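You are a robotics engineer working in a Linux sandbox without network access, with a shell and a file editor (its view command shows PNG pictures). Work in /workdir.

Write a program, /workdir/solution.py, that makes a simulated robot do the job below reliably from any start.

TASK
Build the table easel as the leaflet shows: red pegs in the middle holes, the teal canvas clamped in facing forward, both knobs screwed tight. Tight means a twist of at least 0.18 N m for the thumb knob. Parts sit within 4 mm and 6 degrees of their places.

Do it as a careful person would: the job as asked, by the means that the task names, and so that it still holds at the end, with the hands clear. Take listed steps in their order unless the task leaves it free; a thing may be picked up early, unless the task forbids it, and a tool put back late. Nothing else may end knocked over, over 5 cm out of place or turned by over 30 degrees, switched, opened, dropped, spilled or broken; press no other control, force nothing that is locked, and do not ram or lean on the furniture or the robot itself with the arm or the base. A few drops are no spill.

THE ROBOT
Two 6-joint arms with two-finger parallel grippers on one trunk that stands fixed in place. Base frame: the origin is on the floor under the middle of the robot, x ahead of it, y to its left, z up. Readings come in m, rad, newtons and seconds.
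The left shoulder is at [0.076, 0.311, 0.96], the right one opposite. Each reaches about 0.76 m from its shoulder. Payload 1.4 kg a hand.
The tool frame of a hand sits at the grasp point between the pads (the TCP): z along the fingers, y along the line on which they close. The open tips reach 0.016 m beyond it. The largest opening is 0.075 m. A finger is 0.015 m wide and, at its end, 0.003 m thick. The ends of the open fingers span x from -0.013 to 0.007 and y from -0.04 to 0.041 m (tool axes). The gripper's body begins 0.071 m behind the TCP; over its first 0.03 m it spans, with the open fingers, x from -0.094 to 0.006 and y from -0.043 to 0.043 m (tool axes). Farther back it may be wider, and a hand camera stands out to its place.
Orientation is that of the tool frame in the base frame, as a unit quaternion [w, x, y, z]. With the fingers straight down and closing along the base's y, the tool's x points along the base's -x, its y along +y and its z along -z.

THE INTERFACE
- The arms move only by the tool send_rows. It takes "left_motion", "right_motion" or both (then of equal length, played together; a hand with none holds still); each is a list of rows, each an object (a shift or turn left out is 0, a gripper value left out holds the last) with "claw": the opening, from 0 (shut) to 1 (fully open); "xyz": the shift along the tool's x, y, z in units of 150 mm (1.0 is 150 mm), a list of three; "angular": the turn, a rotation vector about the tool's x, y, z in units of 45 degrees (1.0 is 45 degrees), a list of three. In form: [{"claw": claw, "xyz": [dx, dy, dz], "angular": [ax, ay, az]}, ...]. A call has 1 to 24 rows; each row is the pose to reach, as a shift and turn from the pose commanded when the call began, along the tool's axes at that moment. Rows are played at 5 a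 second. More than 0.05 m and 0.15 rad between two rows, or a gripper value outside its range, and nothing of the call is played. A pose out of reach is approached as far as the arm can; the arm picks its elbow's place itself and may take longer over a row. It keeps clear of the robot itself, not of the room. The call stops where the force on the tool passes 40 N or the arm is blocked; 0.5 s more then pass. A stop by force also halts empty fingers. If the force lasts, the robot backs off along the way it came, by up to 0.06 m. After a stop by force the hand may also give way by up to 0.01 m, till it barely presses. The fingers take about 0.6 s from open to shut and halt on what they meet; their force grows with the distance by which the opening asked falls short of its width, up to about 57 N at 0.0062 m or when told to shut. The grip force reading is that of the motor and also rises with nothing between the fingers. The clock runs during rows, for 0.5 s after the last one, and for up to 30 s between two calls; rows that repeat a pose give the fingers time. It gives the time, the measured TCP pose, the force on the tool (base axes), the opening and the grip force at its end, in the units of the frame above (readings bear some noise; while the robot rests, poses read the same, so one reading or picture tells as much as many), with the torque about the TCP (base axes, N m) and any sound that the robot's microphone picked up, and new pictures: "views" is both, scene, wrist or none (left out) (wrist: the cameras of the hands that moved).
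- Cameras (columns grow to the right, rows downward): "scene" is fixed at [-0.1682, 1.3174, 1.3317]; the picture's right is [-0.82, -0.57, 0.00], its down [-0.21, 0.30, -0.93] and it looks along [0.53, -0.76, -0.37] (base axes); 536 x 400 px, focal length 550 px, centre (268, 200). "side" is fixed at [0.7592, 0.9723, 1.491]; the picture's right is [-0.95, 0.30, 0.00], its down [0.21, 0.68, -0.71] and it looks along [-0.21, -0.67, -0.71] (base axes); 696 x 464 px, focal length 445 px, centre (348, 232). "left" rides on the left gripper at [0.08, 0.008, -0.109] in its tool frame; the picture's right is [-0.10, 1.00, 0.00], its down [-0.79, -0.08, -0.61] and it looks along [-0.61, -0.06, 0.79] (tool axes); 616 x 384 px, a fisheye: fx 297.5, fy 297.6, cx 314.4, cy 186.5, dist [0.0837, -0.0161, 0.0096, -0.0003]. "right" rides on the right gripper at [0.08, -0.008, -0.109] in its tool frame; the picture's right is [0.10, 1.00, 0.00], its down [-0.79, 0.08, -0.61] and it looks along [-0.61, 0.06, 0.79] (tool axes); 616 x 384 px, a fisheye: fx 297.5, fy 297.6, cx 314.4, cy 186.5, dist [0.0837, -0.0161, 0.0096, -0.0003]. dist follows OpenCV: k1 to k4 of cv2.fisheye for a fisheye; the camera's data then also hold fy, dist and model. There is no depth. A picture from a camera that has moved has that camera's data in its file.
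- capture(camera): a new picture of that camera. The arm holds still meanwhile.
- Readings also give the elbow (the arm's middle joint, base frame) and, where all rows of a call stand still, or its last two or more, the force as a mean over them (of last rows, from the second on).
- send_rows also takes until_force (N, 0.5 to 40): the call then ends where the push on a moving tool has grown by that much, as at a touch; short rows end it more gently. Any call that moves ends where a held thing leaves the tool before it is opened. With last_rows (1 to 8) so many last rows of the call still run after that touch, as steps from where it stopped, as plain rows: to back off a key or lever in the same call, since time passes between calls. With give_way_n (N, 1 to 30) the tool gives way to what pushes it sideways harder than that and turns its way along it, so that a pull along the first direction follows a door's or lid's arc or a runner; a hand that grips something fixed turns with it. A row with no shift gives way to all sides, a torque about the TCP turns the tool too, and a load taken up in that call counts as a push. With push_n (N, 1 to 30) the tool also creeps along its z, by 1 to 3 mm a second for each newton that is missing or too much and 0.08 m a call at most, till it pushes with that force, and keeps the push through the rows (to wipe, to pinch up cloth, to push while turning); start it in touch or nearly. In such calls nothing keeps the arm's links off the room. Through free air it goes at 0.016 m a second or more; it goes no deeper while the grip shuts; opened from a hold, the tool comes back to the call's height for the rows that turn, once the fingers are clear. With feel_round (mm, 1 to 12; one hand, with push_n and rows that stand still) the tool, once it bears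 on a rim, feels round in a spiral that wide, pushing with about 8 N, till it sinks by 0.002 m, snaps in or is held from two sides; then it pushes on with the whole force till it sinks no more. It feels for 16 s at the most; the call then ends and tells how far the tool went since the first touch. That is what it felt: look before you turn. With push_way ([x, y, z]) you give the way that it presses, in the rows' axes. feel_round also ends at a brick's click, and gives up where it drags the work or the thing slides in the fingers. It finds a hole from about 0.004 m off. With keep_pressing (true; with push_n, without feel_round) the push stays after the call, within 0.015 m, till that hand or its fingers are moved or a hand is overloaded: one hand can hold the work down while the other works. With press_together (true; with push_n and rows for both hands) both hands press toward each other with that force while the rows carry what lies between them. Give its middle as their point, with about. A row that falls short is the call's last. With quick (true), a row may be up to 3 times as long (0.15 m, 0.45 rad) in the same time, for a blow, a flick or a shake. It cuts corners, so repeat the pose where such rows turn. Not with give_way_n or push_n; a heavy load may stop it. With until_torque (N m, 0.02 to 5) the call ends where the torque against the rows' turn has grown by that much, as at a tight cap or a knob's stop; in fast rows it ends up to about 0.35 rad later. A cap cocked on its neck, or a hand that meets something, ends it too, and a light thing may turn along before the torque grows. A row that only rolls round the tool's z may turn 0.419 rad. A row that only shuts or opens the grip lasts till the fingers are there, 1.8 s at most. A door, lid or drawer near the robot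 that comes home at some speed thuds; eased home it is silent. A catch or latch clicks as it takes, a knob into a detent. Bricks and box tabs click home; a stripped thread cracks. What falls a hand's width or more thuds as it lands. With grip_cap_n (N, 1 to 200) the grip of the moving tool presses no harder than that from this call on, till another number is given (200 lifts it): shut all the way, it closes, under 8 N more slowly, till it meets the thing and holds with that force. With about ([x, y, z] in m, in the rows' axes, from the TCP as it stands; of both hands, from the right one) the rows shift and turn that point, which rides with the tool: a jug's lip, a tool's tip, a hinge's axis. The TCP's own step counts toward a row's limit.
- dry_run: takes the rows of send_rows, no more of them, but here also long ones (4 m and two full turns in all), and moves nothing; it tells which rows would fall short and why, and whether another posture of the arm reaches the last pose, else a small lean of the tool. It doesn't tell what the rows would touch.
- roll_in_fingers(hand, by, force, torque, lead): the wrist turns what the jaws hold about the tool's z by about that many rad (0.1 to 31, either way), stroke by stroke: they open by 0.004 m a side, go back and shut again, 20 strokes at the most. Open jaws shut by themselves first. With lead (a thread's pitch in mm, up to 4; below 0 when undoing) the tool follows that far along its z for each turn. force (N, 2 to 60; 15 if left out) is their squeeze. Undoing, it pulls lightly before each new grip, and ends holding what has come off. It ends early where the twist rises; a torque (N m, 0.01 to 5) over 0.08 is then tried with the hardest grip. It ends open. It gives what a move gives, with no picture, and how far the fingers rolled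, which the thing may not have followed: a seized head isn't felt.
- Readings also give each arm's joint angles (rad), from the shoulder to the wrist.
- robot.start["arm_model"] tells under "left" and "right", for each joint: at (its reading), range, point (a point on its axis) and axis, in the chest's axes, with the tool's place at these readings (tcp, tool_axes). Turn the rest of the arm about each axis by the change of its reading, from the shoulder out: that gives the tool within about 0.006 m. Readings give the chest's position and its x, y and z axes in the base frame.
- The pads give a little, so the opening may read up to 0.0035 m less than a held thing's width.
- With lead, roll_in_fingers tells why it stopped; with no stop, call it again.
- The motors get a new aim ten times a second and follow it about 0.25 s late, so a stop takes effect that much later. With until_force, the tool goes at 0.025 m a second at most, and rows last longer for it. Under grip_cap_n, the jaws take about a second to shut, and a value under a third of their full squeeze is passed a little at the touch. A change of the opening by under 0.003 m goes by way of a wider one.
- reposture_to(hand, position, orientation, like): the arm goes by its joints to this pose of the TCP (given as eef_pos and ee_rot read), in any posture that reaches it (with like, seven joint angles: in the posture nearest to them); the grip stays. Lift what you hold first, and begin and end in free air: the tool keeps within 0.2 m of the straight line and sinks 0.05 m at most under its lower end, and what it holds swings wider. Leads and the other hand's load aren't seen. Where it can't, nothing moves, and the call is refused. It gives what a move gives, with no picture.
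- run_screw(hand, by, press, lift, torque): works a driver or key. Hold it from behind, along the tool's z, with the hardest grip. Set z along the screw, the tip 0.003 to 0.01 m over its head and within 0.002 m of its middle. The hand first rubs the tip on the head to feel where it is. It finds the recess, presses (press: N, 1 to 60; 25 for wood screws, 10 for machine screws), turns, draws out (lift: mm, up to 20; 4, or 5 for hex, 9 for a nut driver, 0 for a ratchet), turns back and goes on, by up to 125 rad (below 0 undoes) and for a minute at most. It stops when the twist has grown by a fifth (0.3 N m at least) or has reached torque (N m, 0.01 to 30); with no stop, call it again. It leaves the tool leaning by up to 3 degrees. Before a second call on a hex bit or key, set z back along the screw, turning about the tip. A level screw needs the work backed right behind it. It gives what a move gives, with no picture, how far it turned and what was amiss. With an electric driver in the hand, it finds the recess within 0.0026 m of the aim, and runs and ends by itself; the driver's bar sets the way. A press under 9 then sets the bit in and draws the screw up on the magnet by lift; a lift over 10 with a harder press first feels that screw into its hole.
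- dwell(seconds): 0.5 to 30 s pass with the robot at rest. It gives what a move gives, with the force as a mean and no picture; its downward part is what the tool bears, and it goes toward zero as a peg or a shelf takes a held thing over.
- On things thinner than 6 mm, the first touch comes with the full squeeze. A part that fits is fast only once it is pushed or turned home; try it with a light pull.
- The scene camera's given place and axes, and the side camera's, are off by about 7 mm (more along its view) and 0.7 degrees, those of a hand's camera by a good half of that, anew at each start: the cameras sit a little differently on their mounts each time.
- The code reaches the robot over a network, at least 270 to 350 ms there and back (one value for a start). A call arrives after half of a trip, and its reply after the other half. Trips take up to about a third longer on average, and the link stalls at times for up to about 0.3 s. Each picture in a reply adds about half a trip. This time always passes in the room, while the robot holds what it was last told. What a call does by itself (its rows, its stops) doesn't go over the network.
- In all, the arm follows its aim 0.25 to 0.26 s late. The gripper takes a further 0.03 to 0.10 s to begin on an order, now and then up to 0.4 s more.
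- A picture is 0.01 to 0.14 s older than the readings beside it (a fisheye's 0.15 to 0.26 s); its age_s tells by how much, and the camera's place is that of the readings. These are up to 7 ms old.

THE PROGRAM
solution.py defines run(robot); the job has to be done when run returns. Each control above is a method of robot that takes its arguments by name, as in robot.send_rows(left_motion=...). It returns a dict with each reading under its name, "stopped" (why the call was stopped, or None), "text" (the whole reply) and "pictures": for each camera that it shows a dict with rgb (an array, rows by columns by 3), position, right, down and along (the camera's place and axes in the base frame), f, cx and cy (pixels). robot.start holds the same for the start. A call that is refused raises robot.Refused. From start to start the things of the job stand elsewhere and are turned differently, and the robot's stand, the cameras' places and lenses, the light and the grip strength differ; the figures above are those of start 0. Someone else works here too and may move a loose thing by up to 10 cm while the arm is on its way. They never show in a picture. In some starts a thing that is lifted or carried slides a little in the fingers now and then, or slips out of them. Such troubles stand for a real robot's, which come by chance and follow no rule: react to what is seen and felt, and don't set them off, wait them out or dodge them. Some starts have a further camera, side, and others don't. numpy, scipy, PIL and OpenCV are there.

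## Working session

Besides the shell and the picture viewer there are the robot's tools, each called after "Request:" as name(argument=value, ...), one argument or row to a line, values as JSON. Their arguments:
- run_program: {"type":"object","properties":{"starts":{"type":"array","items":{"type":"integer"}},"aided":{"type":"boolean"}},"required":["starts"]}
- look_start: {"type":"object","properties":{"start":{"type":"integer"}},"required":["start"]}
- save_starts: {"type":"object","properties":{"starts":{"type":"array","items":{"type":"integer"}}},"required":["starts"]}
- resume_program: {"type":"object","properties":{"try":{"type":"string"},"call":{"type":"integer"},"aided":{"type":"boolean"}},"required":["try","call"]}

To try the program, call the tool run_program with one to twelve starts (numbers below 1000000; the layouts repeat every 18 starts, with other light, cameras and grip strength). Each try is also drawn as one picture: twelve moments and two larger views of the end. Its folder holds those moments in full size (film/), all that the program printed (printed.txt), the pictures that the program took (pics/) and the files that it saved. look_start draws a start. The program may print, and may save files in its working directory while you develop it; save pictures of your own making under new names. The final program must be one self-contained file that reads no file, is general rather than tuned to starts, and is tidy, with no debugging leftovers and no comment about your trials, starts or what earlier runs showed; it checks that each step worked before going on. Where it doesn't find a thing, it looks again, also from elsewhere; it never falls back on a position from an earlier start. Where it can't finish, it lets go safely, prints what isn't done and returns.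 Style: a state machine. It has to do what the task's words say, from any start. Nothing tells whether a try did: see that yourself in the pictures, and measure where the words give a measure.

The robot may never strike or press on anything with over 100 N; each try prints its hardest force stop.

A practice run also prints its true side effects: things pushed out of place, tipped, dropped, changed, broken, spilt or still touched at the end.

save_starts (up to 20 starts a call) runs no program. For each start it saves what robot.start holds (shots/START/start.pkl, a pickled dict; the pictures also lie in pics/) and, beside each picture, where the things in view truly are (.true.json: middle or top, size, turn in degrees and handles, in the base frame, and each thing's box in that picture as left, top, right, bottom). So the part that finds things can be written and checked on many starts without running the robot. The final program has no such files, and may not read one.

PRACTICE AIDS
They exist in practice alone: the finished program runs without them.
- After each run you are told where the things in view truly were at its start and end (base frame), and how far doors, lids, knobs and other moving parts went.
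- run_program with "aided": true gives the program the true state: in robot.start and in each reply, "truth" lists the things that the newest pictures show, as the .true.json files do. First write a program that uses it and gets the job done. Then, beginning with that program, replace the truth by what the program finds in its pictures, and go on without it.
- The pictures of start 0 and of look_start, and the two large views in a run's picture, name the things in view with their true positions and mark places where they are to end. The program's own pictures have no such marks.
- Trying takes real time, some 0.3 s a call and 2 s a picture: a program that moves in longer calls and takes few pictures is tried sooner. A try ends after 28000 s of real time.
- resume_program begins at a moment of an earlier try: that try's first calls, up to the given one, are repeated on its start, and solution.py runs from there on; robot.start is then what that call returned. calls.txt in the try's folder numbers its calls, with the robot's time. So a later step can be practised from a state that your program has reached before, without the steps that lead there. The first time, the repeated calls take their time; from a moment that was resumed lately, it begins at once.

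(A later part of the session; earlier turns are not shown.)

```bash
cd /workdir; cat src/a_geom.py src/b_shapes.py
```

```text
import functools
import itertools

import cv2
import numpy as np
from scipy import ndimage, sparse
from scipy.sparse.csgraph import dijkstra
from scipy.spatial import ConvexHull
from scipy.spatial.transform import Rotation

# ---------------------------------------------------------------- rigid motions

EX, EY, EZ = np.eye(3)
rad = np.radians


def vec(*values):
    return np.array(values, float)


def unit(v):
    return np.asarray(v, float) / (np.linalg.norm(v) + 1e-12)


def norm(v):
    return float(np.linalg.norm(v))


def wrap(angle):
    return (angle + np.pi) % (2 * np.pi) - np.pi


def rotation(vector):
    return cv2.Rodrigues(np.array(vector, float))[0]


def rotvec(R):
    return Rotation.from_matrix(R[:3, :3]).as_rotvec()


def pose(R=None, p=None):
    T = np.eye(4)
    if R is not None:
        T[:3, :3] = R
    if p is not None:
        T[:3, 3] = p
    return T


def shift(x, y, z):
    return pose(p=(x, y, z))


def turn(axis, angle):
    return pose(rotation(unit(axis) * angle))


def inv(T):
    return pose(T[:3, :3].T, -T[:3, :3].T @ T[:3, 3])


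def apply(T, points):
    return np.asarray(points, float) @ T[:3, :3].T + T[:3, 3]


def moved(T, offset):
    """The pose T, shifted along the base's axes."""
    return pose(T[:3, :3], T[:3, 3] + offset)


def flat(x, y, z, yaw):
    return shift(x, y, z) @ turn(EZ, yaw)


def yaw_of(T):
    return float(np.arctan2(T[1, 0], T[0, 0]))


def frame(p, z, y):
    """A pose at p with the given z axis and its y axis as near to y as can be."""
    z = unit(z)
    x = unit(np.cross(y, z))
    return pose(np.column_stack([x, np.cross(z, x), z]), p)


def apart(A, B):
    """Distance and angle between two poses."""
    return norm(A[:3, 3] - B[:3, 3]), norm(rotvec(A[:3, :3].T @ B[:3, :3]))


def blend(A, B, s):
    R = A[:3, :3] @ rotation(rotvec(A[:3, :3].T @ B[:3, :3]) * s)
    return pose(R, A[:3, 3] + s * (B[:3, 3] - A[:3, 3]))


# ---------------------------------------------------------------- the arms' kinematics

HANDS = ("left", "right")
SIDE = {"left": 1.0, "right": -1.0}
SHOULDER_Z, UPPER_ARM, FOREARM, WRIST_LINK = 0.96, 0.264, (0.245, 0.06), 0.074
WRIST_IN_TOOL = vec(-0.044, 0.0, -0.1663)
JOINT_LOW = vec(-2.58, -1.535, 0.30, -1.535, -1.535, -2.059)
JOINT_HIGH = vec(2.58, 2.059, 3.054, 1.535, 1.535, 2.059)
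TOOL_DOWN = np.diag([-1.0, 1.0, -1.0])


def arm_base(hand):
    return vec(0.06, 0.3 * SIDE[hand], SHOULDER_Z)


def axis_turns(axis, angles):
    """Rotation matrices about the x, y or z axis (0, 1, 2) for an array of angles."""
    R = np.zeros(np.shape(angles) + (3, 3))
    i, j = (axis + 1) % 3, (axis + 2) % 3
    R[..., axis, axis] = 1
    R[..., i, i] = R[..., j, j] = np.cos(angles)
    R[..., j, i], R[..., i, j] = np.sin(angles), -np.sin(angles)
    return R


def forward(hand, q, links=False):
    """The tool's pose at these joint angles (one set or many); with links, also the joints'
    places and axes."""
    steps = ((0, 0, 0), (0.02, 0, 0), (0, 0, UPPER_ARM), (FOREARM[0], 0, FOREARM[1]),
             (0, 0, -WRIST_LINK), (0, 0, 0))
    angles = q - vec(0, 0, np.pi / 2, np.pi / 2, 0, 0)
    R, p, places, ways = axis_turns(2, 0 * angles[..., 0]), arm_base(hand), [], []
    for k, (axis, step) in enumerate(zip((2, 1, 1, 1, 0, 2), steps)):
        p = p + R @ step
        places.append(p)
        ways.append(R[..., axis])
        R = R @ axis_turns(axis, angles[..., k])
    T = np.zeros(R.shape[:-2] + (4, 4))
    T[..., :3, :3] = R @ TOOL_DOWN
    T[..., :3, 3], T[..., 3, 3] = p - T[..., :3, :3] @ WRIST_IN_TOOL, 1
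    return (T, np.stack(places, -2), np.stack(ways, -2)) if links else T


def inverse(hand, T):
    """Joint angles for a tool pose (one or many), and how far the elbow is from stretched
    (below 0: out of reach)."""
    x, y, z = np.moveaxis(T[..., :3, :3] @ WRIST_IN_TOOL + T[..., :3, 3] - arm_base(hand), -1, 0)
    q0 = np.arctan2(y, x)
    M = axis_turns(2, -q0) @ T[..., :3, :3] @ TOOL_DOWN
    pitch = np.arctan2(M[..., 0, 2], M[..., 2, 2])
    q4 = -np.arcsin(np.clip(M[..., 1, 2], -1, 1))
    q5 = np.arctan2(M[..., 1, 0], M[..., 1, 1])
    r = np.hypot(x, y) - 0.02 + WRIST_LINK * np.sin(pitch)
    h = z + WRIST_LINK * np.cos(pitch)
    fore, kink = np.hypot(*FOREARM), np.arctan2(FOREARM[1], FOREARM[0])
    cos_bend = (r * r + h * h - UPPER_ARM ** 2 - fore ** 2) / (2 * UPPER_ARM * fore)
    bend = np.arccos(np.clip(cos_bend, -1, 1))
    q1 = np.arctan2(r, h) - np.arctan2(fore * np.sin(bend), UPPER_ARM + fore * np.cos(bend))
    q2 = bend + kink
    q = np.stack([q0, q1, q2, wrap(pitch - q1 - q2 + np.pi), q4, q5], -1)
    return q, bend - np.maximum(cos_bend - 1, 0)


def joint_room(q):
    """How far the joints keep from their limits."""
    return np.minimum(q - JOINT_LOW, JOINT_HIGH - q).min(-1)
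from a_geom import *

# ---------------------------------------------------------------- shapes: convex solids and their edges

EDGE_STEP = 0.0015


class Solid:
    """A convex solid given by its corners."""

    def __init__(self, corners):
        self.corners = np.array(corners, float)
        hull = ConvexHull(self.corners)
        _, first, face = np.unique(np.round(hull.equations, 5) + 0.0, axis=0,
                                   return_index=True, return_inverse=True)
        self.planes, face = hull.equations[first], face.ravel()
        self.middle = self.corners.mean(0)
        self.radius = np.linalg.norm(self.corners - self.middle, axis=1).max()
        self.edges = []
        for i, (simplex, neighbours) in enumerate(zip(hull.simplices, hull.neighbors)):
            for k, j in enumerate(neighbours):
                if j > i and face[i] != face[j]:
                    a, b = self.corners[np.delete(simplex, k)]
                    self.edges.append((a, b, self.planes[face[i], :3], self.planes[face[j], :3]))

    def depth(self, points):
        """About how far the points lie outside (below 0: inside)."""
        return (points @ self.planes[:, :3].T + self.planes[:, 3]).max(-1)

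    def hides(self, eye, points, grown):
        """Which points this solid, grown by so much, hides from the eye."""
        rays = points - eye
        length = np.linalg.norm(rays, axis=1)
        toward = self.middle - eye
        along = np.clip(rays @ toward / length, 0, length)
        near = np.flatnonzero(toward @ toward - 2 * along * (rays @ toward / length) + along ** 2
                              < (self.radius + 2 * abs(grown)) ** 2)
        hidden = np.zeros(len(points), bool)
        if len(near):
            start = self.planes[:, :3] @ eye + self.planes[:, 3] - grown
            slope = rays[near] @ self.planes[:, :3].T
            slope[np.abs(slope) < 1e-12] = 1e-12
            t = -start / slope
            enter = np.where(slope < 0, t, 0.0).max(1)
            hidden[near] = enter < np.minimum(np.where(slope > 0, t, 1.0).min(1), 1.0)
        return hidden


def box(x0, x1, y0, y1, z0, z1):
    return np.array([(x, y, z) for x in (x0, x1) for y in (y0, y1) for z in (z0, z1)], float)


def slab(width, depth, z0, z1, x=0.0, y=0.0):
    return box(x - width / 2, x + width / 2, y - depth / 2, y + depth / 2, z0, z1)


def circle(radius, z, x=0.0, y=0.0, sides=20):
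    a = np.arange(sides) * 2 * np.pi / sides
    radius = radius * 2 / (1 + np.cos(np.pi / sides))
    return np.column_stack([x + radius * np.cos(a), y + radius * np.sin(a), np.full(sides, z)])


def turned(*profile):
    """A solid of revolution about z from (radius, z) pairs."""
    return np.vstack([circle(r, z) for r, z in profile])


def oblong(width, depth, z, x=0.0, y=0.0):
    return np.array([(x + a * width / 2, y + b * depth / 2, z)
                     for a, b in ((-1, -1), (1, -1), (1, 1), (-1, 1))])


class Shape:
    """Convex solids with edges rounded by the bevel, plus the rims of holes as (outline, normal
    of the face that they lie in).
    """

    def __init__(self, solids, rims=(), crease=rad(25), bevel=0.0):
        self.bevel, self.rims = bevel, rims
        self.solids = [Solid(corners) for corners in solids]
        self.corners = np.vstack([s.corners for s in self.solids])
        self.middle = (self.corners.min(0) + self.corners.max(0)) / 2
        self.radius = np.linalg.norm(self.corners - self.middle, axis=1).max()
        lines = [(a, b, n1, n2, n1 @ n2 < np.cos(crease), False)
                 for s in self.solids for a, b, n1, n2 in s.edges]
        for outline, normal in rims:
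            lines += [(a, b, normal, unit(outline.mean(0) - (a + b) / 2), True, True)
                      for a, b in zip(outline, np.roll(outline, -1, 0))]
        rows = []
        for a, b, n1, n2, sharp, rim in lines:
            n = max(1, int(round(norm(b - a) / EDGE_STEP)))
            for s in (np.arange(n) + 0.5) / n:
                rows.append(np.r_[a + s * (b - a), unit(b - a), n1, n2, sharp, rim, norm(b - a) / n])
        rows = np.array(rows)
        self.outer = np.ones(len(rows), bool)
        for face, other in ((rows[:, 6:9], rows[:, 9:12]), (rows[:, 9:12], rows[:, 6:9])):
            inward = face * (face * other).sum(1, keepdims=True) - other
            inward /= np.linalg.norm(inward, axis=1, keepdims=True) + 1e-9
            self.outer &= self.depth(rows[:, 0:3] + 2e-5 * face + 3e-4 * inward) > 0
        self.outer |= rows[:, 13] > 0
        rows = rows[self.outer]
        self.points, self.tangents = rows[:, 0:3], rows[:, 3:6]
        self.normals = rows[:, 6:9], rows[:, 9:12]
        self.sharp, self.rim, self.spacing = rows[:, 12] > 0, rows[:, 13] > 0, rows[:, 14]
        self.lots = np.arange(len(rows)) * 0.6180339887 % 1.0
        self.probes = np.vstack([self.corners, self.points[~self.rim][::3]])
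        self.half = self.corners.max(0) - self.middle

    def depth(self, points):
        return np.min([s.depth(points) for s in self.solids], axis=0)

    def gap(self, points, most):
        """How far the points lie outside the shape, up to most."""
        gaps = np.full(points.shape[:-1], most)
        near = (np.abs(points - self.middle) < self.half + most).all(-1)
        if near.any():
            gaps[near] = np.minimum(self.depth(points[near]), most)
        return gaps

    def hides(self, eye, points, grown=0.0):
        hidden = np.zeros(len(points), bool)
        for solid in self.solids:
            hidden |= solid.hides(eye, points, grown)
        return hidden

    def edges_seen_from(self, eye):
        """The edge samples that face the eye: their numbers, where they appear, the way out of
        the solid there, and whether they lie on its contour."""
        first, second = self.normals
        a, b = (((eye - self.points) * n).sum(1, keepdims=True) for n in self.normals)
        contour = ((a > 0) != (b > 0))[:, 0] & ~self.rim
        k = np.flatnonzero(contour | self.sharp & (a > 0)[:, 0])
        first, second, a, b = first[k], second[k], a[k], b[k]
        outward = np.where(((a > 0) != (b > 0)), first * np.abs(b) + second * np.abs(a), first + second)
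        outward /= np.linalg.norm(outward, axis=1, keepdims=True)
        corner = (first + second) / np.maximum(1 + (first * second).sum(1, keepdims=True), 0.5)
        points = self.points[k] + self.bevel * (outward - corner) * ~self.rim[k, None]
        return k, points, np.where(self.rim[k, None], second, outward), contour[k]


def shape_gap(moving, poses, still, T, most):
    """The gap, up to most, between a shape at each of many poses and another shape at T."""
    gaps = np.full(len(poses), most)
    poses = inv(T) @ poses
    R, p = poses[:, :3, :3], poses[:, :3, 3]
    offset = R @ moving.middle + p - still.middle
    near = (np.abs(offset) < still.half + np.abs(R) @ moving.half + most).all(1)
    near &= (np.abs(offset[:, None] @ R)[:, 0] < moving.half + still.half @ np.abs(R) + most).all(1)
    if near.any():
        R, p = R[near], p[near, None]
        gaps[near] = np.minimum(still.gap(moving.probes @ R.transpose(0, 2, 1) + p, most).min(1),
                                moving.gap((still.probes - p) @ R, most).min(1))
    return gaps
```

```bash
cd /workdir; cat src/c_parts.py
```

```text
from b_shapes import *

# ---------------------------------------------------------------- the parts, in metres

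TABLE_Z = 0.74
LEAN = rad(12)
POST_X = 0.05
POST_LENGTH, STUD_END, MIDDLE_HOLE = 0.246, 0.267, 0.070
MORTISE_DEPTH = 0.034
CUP_X = 0.106

# The top of the foot's cross bar, with z along the uprights and y to the back.
BAR = shift(0, -0.0132, 0.0548) @ turn(EX, -LEAN)
ON_SIDE = turn(EX, np.pi / 2)
BOTH = (-1, 1)

SHAPES = {
    "foot": Shape(
        [slab(0.028, 0.205, 0, 0.034, x=s * 0.099) for s in BOTH]
        + [slab(0.174, 0.030, 0.007, 0.027, y=0.0776), apply(BAR, slab(0.170, 0.038, -0.044, 0))],
        [(apply(BAR, oblong(0.0204, 0.0144, 0, s * POST_X)), BAR[:3, 2]) for s in BOTH]),
    "upright": Shape(
        [slab(0.020, 0.014, 0, 0.239),
         np.vstack([oblong(0.020, 0.014, 0.239), oblong(0.013, 0.008, POST_LENGTH)]),
         turned((0.003, POST_LENGTH), (0.003, STUD_END))],
        [(apply(shift(0, 0, MIDDLE_HOLE + k * 0.02) @ ON_SIDE, circle(0.0033, s * 0.007, sides=12)),
          -s * EY) for s in BOTH for k in (-1, 0, 1)]),
    "peg": Shape([turned((0.007, 0), (0.007, 0.016)),
                  turned((0.0015, -0.02), (0.0029, -0.016), (0.0029, 0))]),
    "ledge": Shape(
        [slab(0.262, 0.058, 0, 0.014), slab(0.152, 0.005, 0.014, 0.020, y=-0.020)],
        [(oblong(0.0213, 0.015, 0.014, s * POST_X, 0.014), EZ) for s in BOTH]
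        + [(circle(0.0165, 0.014, s * CUP_X, -0.001, 32), EZ) for s in BOTH]),
    "canvas": Shape([slab(0.152, 0.016, 0, 0.102)]),
    "clamp": Shape(
        [slab(0.140, 0.048, 0.004, 0.017), slab(0.140, 0.005, 0, 0.004, y=-0.0215)],
        [(oblong(0.021, 0.015, 0.017, s * POST_X, 0.009), EZ) for s in BOTH]),
    "rail": Shape([slab(0.140, 0.022, 0, 0.012)],
                  [(circle(0.0036, 0.012, s * POST_X, 0, 12), EZ) for s in BOTH]),
    "knob": Shape([turned((0.012, 0), (0.012, 0.006)),
                   turned((0.0138, 0.006), (0.0138, 0.018), (0.011, 0.020))]),
    "cup": Shape([turned((0.016, 0), (0.016, 0.014)), turned((0.019, 0.014), (0.019, 0.028))]),
    "peg block": Shape([slab(0.084, 0.032, 0, 0.026)]),
    "canvas block": Shape([slab(0.176, 0.060, 0, 0.026)]),
    "leaflet": Shape([[(s * 0.21, y, z) for s in BOTH
                       for y, z in ((-0.0965, 0), (0.045, 0.265), (0.048, 0.263), (-0.093, 0))]]),
}

# How each part lies on the table, and the turns about its z axis that leave it the same.
LYING = {kind: np.eye(4) for kind in SHAPES}
LYING.update(upright=shift(0, 0, 0.007) @ ON_SIDE, peg=shift(0, 0, 0.007) @ ON_SIDE)
SYMMETRY = {"upright": 2, "rail": 2, "peg": 24, "knob": 24, "cup": 24}
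SPINS = {kind: np.array([turn(EZ, 2 * np.pi * k / SYMMETRY.get(kind, 1))
                         for k in range(SYMMETRY.get(kind, 1))]) for kind in SHAPES}
ROUND = ("peg", "knob", "cup")


class Place:
    """Where a part belongs, in the foot's frame. It goes in along its own -z, and first meets
    the easel at the distance entry from there."""

    def __init__(self, kind, x, y, z, entry, turned_by=np.eye(4)):
        self.kind, self.entry = kind, entry
        self.local = BAR @ shift(x, y, z - MORTISE_DEPTH) @ turned_by
        self.body = None


def leaflet_steps():
    """The places in the leaflet's order, step by step."""
    shelf = MIDDLE_HOLE + 0.021
    return [[Place("upright", s * POST_X, 0, 0, MORTISE_DEPTH) for s in BOTH],
            [Place("peg", s * POST_X, -0.007, MIDDLE_HOLE, 0.020, ON_SIDE) for s in BOTH],
            [Place("ledge", 0, -0.014, shelf - 0.014, STUD_END - shelf + 0.014)],
            [Place("canvas", 0, -0.016, shelf, 0.006)],
            [Place("clamp", 0, -0.009, shelf + 0.098, STUD_END - shelf - 0.098)],
            [Place("rail", 0, 0, POST_LENGTH, STUD_END - POST_LENGTH)],
            [Place("knob", s * POST_X, 0, POST_LENGTH + 0.012, STUD_END - POST_LENGTH - 0.012)
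             for s in BOTH],
            [Place("cup", s * CUP_X, -0.015, shelf - 0.014, 0.014) for s in BOTH]]


# A finger by its cross-sections: level along the tool's z, thickness, back edge.
FINGER_LEVELS = ((0.0154, 0.0024, -0.0067), (-0.0117, 0.0073, -0.0266),
                 (-0.0494, 0.023, -0.075), (-0.062, 0.0231, -0.090))
FINGER_FRONT, FULL_OPENING = 0.006, 0.0749


def finger_shape(side):
    a, b, c, d = (np.array([(FINGER_FRONT, 0, z), (FINGER_FRONT, side * thick, z), (back, 0, z),
                            (back, side * 0.002, z)]) for z, thick, back in FINGER_LEVELS)
    return Shape([np.vstack([a, b]), np.vstack([b, c, d])], crease=np.pi)


FINGERS = {side: finger_shape(side) for side in BOTH}
PALM = Shape([box(-0.094, 0.007, -0.048, 0.048, -0.105, -0.063),
              turned((0.033, -0.20), (0.033, -0.105))[::2] + vec(-0.044, 0, 0)])
CAMERA = Shape([np.vstack([box(0.073, 0.087, -0.024, 0.024, -0.128, -0.091),
                           box(0.062, 0.098, -0.024, 0.024, -0.116, -0.103)]),
                box(0.0, 0.07, -0.014, 0.014, -0.122, -0.102)])
TRUNK = Shape([box(-0.12, 0.13, -0.40, 0.40, 0.80, 0.94)])


@functools.cache
def jaws(opening):
    """Both fingers as one shape, at an opening in whole millimetres."""
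    return Shape([solid.corners + s * opening / 2000 * EY
                  for s in BOTH for solid in FINGERS[s].solids], crease=np.pi)
```

```bash
cd /workdir; cat src/d_vision.py src/e_belief.py
```

```text
from c_parts import *

# ---------------------------------------------------------------- pictures

# Colours as log(red / green), log(blue / green) and log(brightness), all against the table's:
# the middle and the spread of each.
COLOURS = {
    "table": ((0.0, 0.0, 0.0), (0.045, 0.05, 0.7)),
    "wood": ((0.42, -0.17, 0.4), (0.09, 0.09, 0.7)),
    "brown": ((0.43, -0.07, -0.35), (0.07, 0.08, 0.45)),
    "maroon": ((0.51, -0.01, -0.2), (0.09, 0.09, 0.6)),
    "red": ((1.1, 0.05, -0.2), (0.25, 0.15, 0.7)),
    "black": ((0.19, 0.18, -0.75), (0.08, 0.09, 0.5)),
    "steel": ((0.17, 0.15, -0.1), (0.08, 0.09, 1.0)),
    "teal": ((-0.55, 0.12, -0.1), (0.25, 0.12, 0.6)),
    "white": ((0.24, 0.15, 0.7), (0.08, 0.09, 0.35)),
}
USUAL_TABLE_COLOUR = vec(-0.2, -0.2, 5.5)


class Lens:
    """How a hand's fisheye camera maps the room onto its pixels."""

    def __init__(self, picture):
        self.focal = vec(picture["f"], picture.get("fy", picture["f"]))
        self.centre, self.bend = vec(picture["cx"], picture["cy"]), np.array(picture["dist"], float)
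        self.size = vec(*np.shape(picture["rgb"])[1::-1])

    def project(self, points):
        """Pixels of points that are given in the camera's frame."""
        off_axis = np.hypot(points[..., 0], points[..., 1]) + 1e-12
        t = np.minimum(np.arctan2(off_axis, points[..., 2]), 1.6)
        k, t2 = self.bend, t * t
        scale = t * (1 + t2 * (k[0] + t2 * (k[1] + t2 * (k[2] + t2 * k[3])))) / off_axis
        return self.centre + self.focal * points[..., :2] * scale[..., None]

    def inside(self, pixels, border=3):
        return ((pixels > border) & (pixels < self.size - 1 - border)).all(-1)


class View(Lens):
    """A picture of a hand's camera, with what the robot read when it was taken."""

    def __init__(self, hand, picture, mount, table_colour):
        super().__init__(picture)
        self.hand = hand
        self.q = inverse(hand, camera_pose(picture) @ inv(mount))[0]
        self.image = cv2.GaussianBlur(np.array(picture["rgb"], np.float32), (0, 0), 0.6)
        red, green, blue = np.moveaxis(cv2.GaussianBlur(self.image, (0, 0), 0.5) + 4, 2, 0)
        tints = np.log(np.dstack([red / green, blue / green, red + green + blue]))
        table = (np.abs(tints[..., :2] - table_colour[:2]).max(2) < 0.13) & (tints[..., 0] < -0.05)
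        self.table_colour = np.median(tints[table], 0) if table.mean() > 0.03 else table_colour
        self.tints = tints - np.float32(self.table_colour)
        self.likenesses = {}

    def likeness(self, colours):
        """For each pixel, from 0 to 1, how well it fits one of these colours."""
        if colours not in self.likenesses:
            away = np.min([(((self.tints - np.float32(COLOURS[c][0])) / np.float32(COLOURS[c][1]))
                            ** 2).sum(2) for c in colours], axis=0)
            self.likenesses[colours] = np.minimum(2 * np.exp(-0.5 * away), 1)
        return self.likenesses[colours]

    def edge_peaks(self, pixels, normals, reach, colours, inner, outer):
        """Along each normal, the likeliest edges within reach: their offsets and their scores.
        inner and outer tell whether the side before it has these colours and the side beyond
        it others."""
        steps = np.arange(-reach - 3, reach + 3.01, 0.5)
        line = pixels[:, None] + steps[:, None] * normals[:, None]
        across = normals[:, None, ::-1] * vec(-1, 1)
        before, middle, after = (sample(self.image, line + k * across, cv2.INTER_CUBIC)
                                 for k in (-1.2, 0, 1.2))
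        profile = (before + middle + after) / 3
        slope = np.linalg.norm(profile[:, 6:-4] - profile[:, 4:-6], axis=2)
        askew = np.linalg.norm(after - before, axis=2)[:, 5:-5] / 2.4
        strength = (slope - askew) / (profile[:, 5:-5].mean(2) + 30)
        like = sample(self.likeness(colours), line)
        score = np.clip((strength - 0.02) / 0.09, 0, 1)
        score *= 1 - inner[:, None] * 0.85 * (1 - np.maximum(like[:, :-10], like[:, 2:-8]))
        score *= 1 - outer[:, None] * 0.7 * np.minimum(like[:, 10:], like[:, 8:-2])
        a, b, c = slope[:, :-2], slope[:, 1:-1], slope[:, 2:]
        score = np.where((b >= a) & (b > c) & self.inside(line[:, 6:-6], 1), score[:, 1:-1], 0)
        offset = steps[6:-6] + np.clip(0.25 * (a - c) / np.minimum(a - 2 * b + c, -1e-9), -0.5, 0.5)
        best = np.argsort(-score, axis=1)[:, :2 + int(reach / 6)]
        return np.take_along_axis(offset, best, 1), np.take_along_axis(score, best, 1)


def sample(image, pixels, how=cv2.INTER_LINEAR):
    return cv2.remap(image, pixels.astype(np.float32), None, how, borderMode=cv2.BORDER_REPLICATE)


def camera_pose(picture):
    u, _, vt = np.linalg.svd(np.column_stack([picture[k] for k in ("right", "down", "along")]))
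    return pose(u @ vt, picture["position"])


def hidden(eye, points, placed, grown):
    """Which points lie behind one of the placed shapes, given as (shape, pose)."""
    result = np.zeros(len(points), bool)
    rays = points - eye
    lengths = (rays ** 2).sum(1)
    for shape, T in placed:
        toward = apply(T, shape.middle) - eye
        nearest = np.clip(rays @ toward / lengths, 0, 1)[:, None] * rays - toward
        near = np.flatnonzero(((nearest ** 2).sum(1) < (shape.radius + grown) ** 2) & ~result)
        if len(near):
            back = inv(T)
            result[near] = shape.hides(apply(back, eye), apply(back, points[near]), grown)
    return result


# ---------------------------------------------------------------- fitting a shape to a picture's edges

class Outline:
    """The edges of a placed shape that a camera should see, as short search lines."""

    def __init__(self, view, camera, shape, T, pivot, others, alike):
        to_camera, eye = inv(camera) @ T, camera[:3, 3]
        k, points, outward, contour = shape.edges_seen_from(apply(inv(T), eye))
        seen = apply(to_camera, points)
        pixels = view.project(seen)
        run = (view.project(seen + 1e-5 * shape.tangents[k] @ to_camera[:3, :3].T) - pixels) / 1e-5
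        length = np.linalg.norm(run, axis=1) * shape.spacing[k]
        spacing = np.clip(length.sum() / 260, 2.0, 7.0)
        use = np.flatnonzero(shape.lots[k] < length / spacing)
        use = use[~shape.hides(apply(inv(T), eye), shape.points[k[use]], -0.0003)]
        self.whole = len(use)
        use = use[view.inside(pixels[use]) & (seen[use, 2] > 0.015)]
        use = use[~hidden(eye, apply(T, points[use]), others, 0.0015)]
        k, seen, self.pixels, run = k[use], seen[use], pixels[use], run[use]
        points, outward = apply(T, points[use]), outward[use] @ T[:3, :3].T
        normals = run[:, ::-1] * vec(-1, 1) / (np.linalg.norm(run, axis=1, keepdims=True) + 1e-9)
        slope = np.stack([((view.project(seen + 1e-5 * e) - self.pixels) * normals).sum(1)
                          for e in camera[:3, :3]], 1) / 1e-5
        sign = np.where((slope * outward).sum(1) < 0, -1.0, 1.0)[:, None]
        self.normals, slope = normals * sign, slope * sign
        self.jacobian = np.hstack([slope, np.cross(points - pivot, slope)])
        beyond = eye + 6 * (points + 0.002 * outward - eye)
        self.contour, self.rim = contour[use], shape.rim[k]
        self.free = self.contour & ~hidden(eye, beyond, alike + [(shape, T)], 0.0)
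        self.weight = np.where(self.free | self.rim, 1.0, 0.4) * np.minimum(spacing / 4, 1)
        self.scale = np.median(np.linalg.norm(slope, axis=1)) if len(use) else 1.0

    def search(self, view, reach, colours):
        inner = np.where(self.contour | self.rim, 1.0, 0.6)
        self.offsets, self.scores = view.edge_peaks(self.pixels, self.normals, reach, colours,
                                                    inner, self.free * 1.0)

    def agreement(self, motions, blur):
        """For each motion, line and edge found there, how well the moved line meets that edge."""
        misses = (motions @ self.jacobian.T)[..., None] - self.offsets
        return self.scores * np.exp(-0.5 * np.minimum((misses / blur) ** 2, 30))

    def best_motion(self, start, spread, blurs, random):
        """The likeliest small motion of the shape and its precision; the shape is expected at
        the motion start, with this covariance."""
        prior = np.linalg.inv(spread)

        def worth(motions, blur):
            fit = np.log(0.1 + self.agreement(motions, blur).sum(2)) @ self.weight
            return 0.5 * fit - 0.5 * (((motions - start) @ prior) * (motions - start)).sum(1)

        motions = np.zeros((1, 6))
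        if blurs[0] > 1.5:
            draws = random.standard_normal((500, 6)) * random.uniform(0.3, 1.5, (500, 1))
            motions = np.vstack([motions, start + draws @ np.linalg.cholesky(spread).T])
            motions = motions[np.argsort(-worth(motions, blurs[0]))[:10]]
        J = self.jacobian
        for blur in blurs:
            share = self.agreement(motions, blur)
            share *= self.weight[:, None] / (0.1 + share.sum(2, keepdims=True)) / blur ** 2
            precision = (J.T * share.sum(2)[:, None]) @ J
            pull = (share * self.offsets).sum(2) @ J + prior @ start
            motions = np.linalg.solve(precision + prior, pull[..., None])[..., 0]
        best = np.argmax(worth(motions, blurs[-1]))
        return motions[best], precision[best]


class Fit:
    """A shape's pose fitted to one picture. motion is how far it went from the expected pose
    (a shift of the pivot and a turn); quality is the share of its outline that was found."""

    def __init__(self, view, camera, shape, T, colours, spread, others, alike, random):
        self.pivot = pivot = apply(T, shape.middle)
        self.motion, self.precision = np.zeros(6), np.zeros((6, 6))
        self.quality = self.evidence = self.lines = self.share = 0.0
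        doubt = None
        for _ in range(4):
            step = shift(*(pivot + self.motion[:3])) @ pose(rotation(self.motion[3:])) @ shift(*-pivot)
            outline = Outline(view, camera, shape, step @ T, pivot + self.motion[:3], others, alike)
            if len(outline.pixels) < 8:
                self.quality = self.evidence = self.lines = self.share = 0.0
                return
            J = outline.jacobian
            if doubt is None:
                doubt = np.percentile(np.sqrt(((J @ spread) * J).sum(1)), 80)
            finest = max(0.7, 0.0002 * outline.scale)
            outline.search(view, int(np.clip(2.5 * doubt + 2.5, 3, 45)), colours)
            blurs = np.geomspace(np.clip(doubt / 2.5, 1.5 * finest, 7), finest, 6)
            motion, self.precision = outline.best_motion(-self.motion, spread, blurs, random)
            self.motion = self.motion + motion
            found = np.minimum(2 * outline.agreement(motion[None], 1.3 * finest)[0].max(1), 1)
            firm = outline.weight * np.where(outline.free | outline.rim, 1.0, 0.4)
            self.quality, self.evidence = found @ firm / firm.sum(), found @ firm
            self.lines, self.share = firm.sum(), len(found) / outline.whole
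            doubt = np.percentile(np.abs(J @ motion), 90) / 6
            if doubt < 0.25:
                return
from d_vision import *

# ---------------------------------------------------------------- what is believed about arms and parts

# Standard deviations of an arm's unknowns. Its joints truly stand off their readings by an offset,
# a gain, a sag under gravity and a play that changes with every move; its camera and its fingers
# sit a little off their places.
ARM_DOUBT = np.concatenate([
    vec(15, 30, 35, 45, 25, 30), vec(8, 10, 14, 10, 5, 4), vec(0, 2, 4, 12, 15, 12),
    vec(3.5, 2.5, 2.5, 3, 3, 3), vec(3, 3, 5, 12, 12, 12), vec(1, 1, 1, 6, 6, 6)]) * 1e-3
OFFSET, GAIN, SAG, PLAY, MOUNT, TIP = (slice(6 * k, 6 * k + 6) for k in range(6))
USUAL_JOINTS = vec(0, 0.6, 1.7, 0.5, 0, 0)
FIT_FLOOR = np.diag(vec(1.5e-4, 1.5e-4, 1.5e-4, 1.5e-3, 1.5e-3, 1.5e-3) ** 2)
MOST_BODIES = 20
GOOD_FIT = 0.62

PAINT = {"foot": ("wood",), "upright": ("wood",), "ledge": ("wood",), "rail": ("wood",),
         "clamp": ("maroon",), "peg": ("red",), "knob": ("black",), "cup": ("steel",),
         "canvas": ("teal", "white", "wood"), "peg block": ("brown",), "canvas block": ("brown",),
         "leaflet": ("white",)}


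def nudge(v):
    return pose(rotation(v[3:]), v[:3])


def lever(T, pivot):
    """Turns a small motion in the frame T into one of the pivot, along the base's axes."""
    R = T[:3, :3]
    return np.block([[R, np.cross(R.T, pivot - T[:3, 3]).T], [np.zeros((3, 3)), R]])


def hand_shapes(opening, T):
    return [(jaws(round(opening * 1000)), T), (PALM, T)]


def gravity_torques(hand, q):
    T, places, ways = forward(hand, q, True)
    weights = ((12, places[..., 1:3, :].mean(-2)), (9, places[..., 2:4, :].mean(-2)),
               (5, places[..., 4, :]), (7, T[..., :3, :] @ vec(-0.04, 0, -0.1, 1)))
    torques = np.zeros(np.shape(q))
    for (weight, centre), last in zip(weights, (2, 3, 4, 6)):
        arm = np.cross(centre[..., None, :] - places, -weight * EZ)
        torques[..., :last] += (ways * arm).sum(-1)[..., :last]
    return torques - vec(0, 6, 3, 0, 0, 0)


class Arm:
    """An arm's readings, its last command and its errors as far as they are known."""

    def __init__(self, hand, first, mount):
        self.hand, self.mount = hand, mount
        self.slots = slice(first, first + len(ARM_DOUBT))
        self.errors = np.zeros(len(ARM_DOUBT))
        self.q, self.opening, self.force = np.zeros(6), FULL_OPENING, np.zeros(3)
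        self.table_colour = USUAL_TABLE_COLOUR
        self.command, self.aim, self.bias, self.lens = np.eye(4), self.q, np.zeros(6), None

    def terms(self, q):
        return np.ones(6), q - USUAL_JOINTS, gravity_torques(self.hand, q), np.ones(6)

    def joint_errors(self, q):
        return sum(self.errors[part] * term
                   for part, term in zip((OFFSET, GAIN, SAG, PLAY), self.terms(q)))

    def links(self, q):
        T, places, ways = forward(self.hand, q + self.joint_errors(q), True)
        return T @ nudge(self.errors[TIP]), places, ways

    def tool(self, q=None):
        """Where the tool truly is at these readings."""
        return self.links(self.q if q is None else q)[0]

    def camera_in_tool(self):
        return self.mount @ nudge(self.errors[MOUNT])

    def solve(self, T):
        """The readings at which the tool is truly at T, and the room that the joints have there."""
        true, bend = inverse(self.hand, T @ inv(nudge(self.errors[TIP])))
        q = true - self.joint_errors(true - self.errors[OFFSET])
        return q, np.minimum(joint_room(q), bend - 0.1)

    def jacobian(self, pivot, with_mount):
        """How a point of the tool (or of the camera) moves with this arm's errors."""
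        T, places, ways = self.links(self.q)
        joints = np.vstack([np.cross(ways, pivot - places).T, ways.T])
        return np.hstack([joints * term for term in self.terms(self.q)]
                         + [lever(T @ self.camera_in_tool(), pivot) * with_mount, lever(T, pivot)])

    def gripper(self):
        return hand_shapes(self.opening, self.tool())


class Body:
    """A thing in the room: on the table (no parent), in a hand (an Arm) or on another body."""

    def __init__(self, kind, slots, T):
        self.kind, self.shape, self.slots = kind, SHAPES[kind], slots
        self.parent, self.local, self.built_in = None, T, False

    @property
    def pose(self):
        return frame_of(self.parent) @ self.local

    @property
    def middle(self):
        return apply(self.pose, self.shape.middle)


def frame_of(parent):
    if parent is None:
        return np.eye(4)
    return parent.tool() if isinstance(parent, Arm) else parent.pose


class Belief:
    """A Kalman filter over both arms' errors and the poses of all bodies."""

    def __init__(self, mounts):
        n = len(ARM_DOUBT)
        self.arms = {hand: Arm(hand, k * n, mounts[hand]) for k, hand in enumerate(HANDS)}
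        self.bodies, self.table = [], None
        self.spread = np.zeros((2 * n + 6 * MOST_BODIES,) * 2)
        self.random = np.random.default_rng(0)
        for arm in self.arms.values():
            self.reset(arm.slots, np.diag(ARM_DOUBT ** 2))

    def reset(self, slots, spread):
        self.spread[slots, :] = self.spread[:, slots] = 0
        self.spread[slots, slots] = spread

    def all(self, kind):
        return [body for body in self.bodies if body.kind == kind]

    def held(self, arm):
        return next((body for body in self.bodies if body.parent is arm), None)

    def add(self, kind, T, doubt):
        taken = [body.slots.start for body in self.bodies]
        first = next(k for k in range(2 * len(ARM_DOUBT), len(self.spread), 6) if k not in taken)
        self.bodies.append(Body(kind, slice(first, first + 6), T))
        self.put(self.bodies[-1], None, T, doubt)
        return self.bodies[-1]

    def put(self, body, parent, T, doubt):
        """Start anew with the body at T, carried by the parent. See loosen for the doubt."""
        body.parent, body.local = parent, inv(frame_of(parent)) @ T
        self.reset(body.slots, 0)
        self.loosen(body, doubt)

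    def loosen(self, body, doubt, axes=None):
        """Add doubt about a body's pose: three shifts and three turns about a frame's axes
        (the base's axes at the body's middle, unless a frame is given)."""
        axes = shift(*body.middle) if axes is None else axes
        A = np.linalg.solve(lever(body.pose, body.middle), lever(axes, body.middle))
        A[5] *= body.kind not in ROUND
        self.spread[body.slots, body.slots] += A @ np.diag(np.square(doubt)) @ A.T

    def arm_moved(self, arm, q):
        way = np.abs(q - arm.q).max()
        arm.q = q
        if way > 0.002:
            kept = 0.85 * np.exp(-way / 0.5)
            play = slice(arm.slots.start + PLAY.start, arm.slots.start + PLAY.stop)
            arm.errors[PLAY] *= kept
            self.spread[play, :] *= kept
            self.spread[:, play] *= kept
            self.spread[play, play] += np.diag((1 - kept ** 2) * ARM_DOUBT[PLAY] ** 2)

    def jacobian(self, thing, pivot, with_mount=False):
        """How a point that rides with a body or an arm moves with all the unknowns."""
        J = np.zeros((6, len(self.spread)))
        while isinstance(thing, Body):
            J[:, thing.slots] = lever(thing.pose, pivot)
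            thing = thing.parent
        if thing is not None:
            J[:, thing.slots] = thing.jacobian(pivot, with_mount)
        return J

    def doubt_between(self, a, b, point):
        """The covariance of how a stands to b, at this point."""
        J = self.jacobian(a, point) - self.jacobian(b, point)
        return J @ self.spread @ J.T

    def camera(self, view):
        arm = self.arms[view.hand]
        self.arm_moved(arm, view.q)
        return arm.tool() @ arm.camera_in_tool()

    def scenery(self, without=None):
        """Everything that may stand in a camera's way, as (shape, pose)."""
        return ([(body.shape, body.pose) for body in self.bodies if body is not without]
                + [part for arm in self.arms.values() for part in arm.gripper()])

    def fit(self, view, body):
        camera = self.camera(view)
        J = self.jacobian(body, body.middle) - self.jacobian(self.arms[view.hand], body.middle, True)
        alike = [(other.shape, other.pose) for other in self.bodies
                 if other is not body and set(PAINT[other.kind]) & set(PAINT[body.kind])]
        fit = Fit(view, camera, body.shape, body.pose, PAINT[body.kind],
                  J @ self.spread @ J.T + FIT_FLOOR, self.scenery(body), alike, self.random)
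        fit.jacobian = J
        return fit

    def learn(self, fit):
        link = self.spread @ fit.jacobian.T
        spread = fit.jacobian @ link + FIT_FLOOR
        change = link @ np.linalg.solve(spread, fit.motion)
        self.spread -= link @ np.linalg.solve(np.eye(6) + fit.precision @ spread, fit.precision) @ link.T
        self.spread = (self.spread + self.spread.T) / 2
        for arm in self.arms.values():
            arm.errors += change[arm.slots]
        for body in self.bodies:
            body.local = body.local @ nudge(change[body.slots])

    def observe(self, view, bodies):
        """Fit these bodies to the picture in turn and learn from the good fits."""
        fits = {}
        for body in bodies:
            fits[body] = fit = self.fit(view, body)
            if fit.quality > GOOD_FIT and fit.evidence > 6:
                self.learn(fit)
        return fits

    def seat_camera(self, view):
        """Learn from the open fingers' outlines how the camera sits on the hand."""
        arm = self.arms[view.hand]
        shape = jaws(round(arm.opening * 1000))
        camera, T = self.camera(view), arm.tool()
        pivot = apply(T, shape.middle)
        J = self.jacobian(arm, pivot) - self.jacobian(arm, pivot, True)
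        fit = Fit(view, camera, shape, T, ("black", "steel"), J @ self.spread @ J.T + FIT_FLOOR,
                  [(PALM, T @ shift(0, 0, 0.008))], [], self.random)
        fit.jacobian = J
        if fit.quality > 0.5:
            self.learn(fit)
        return fit
```

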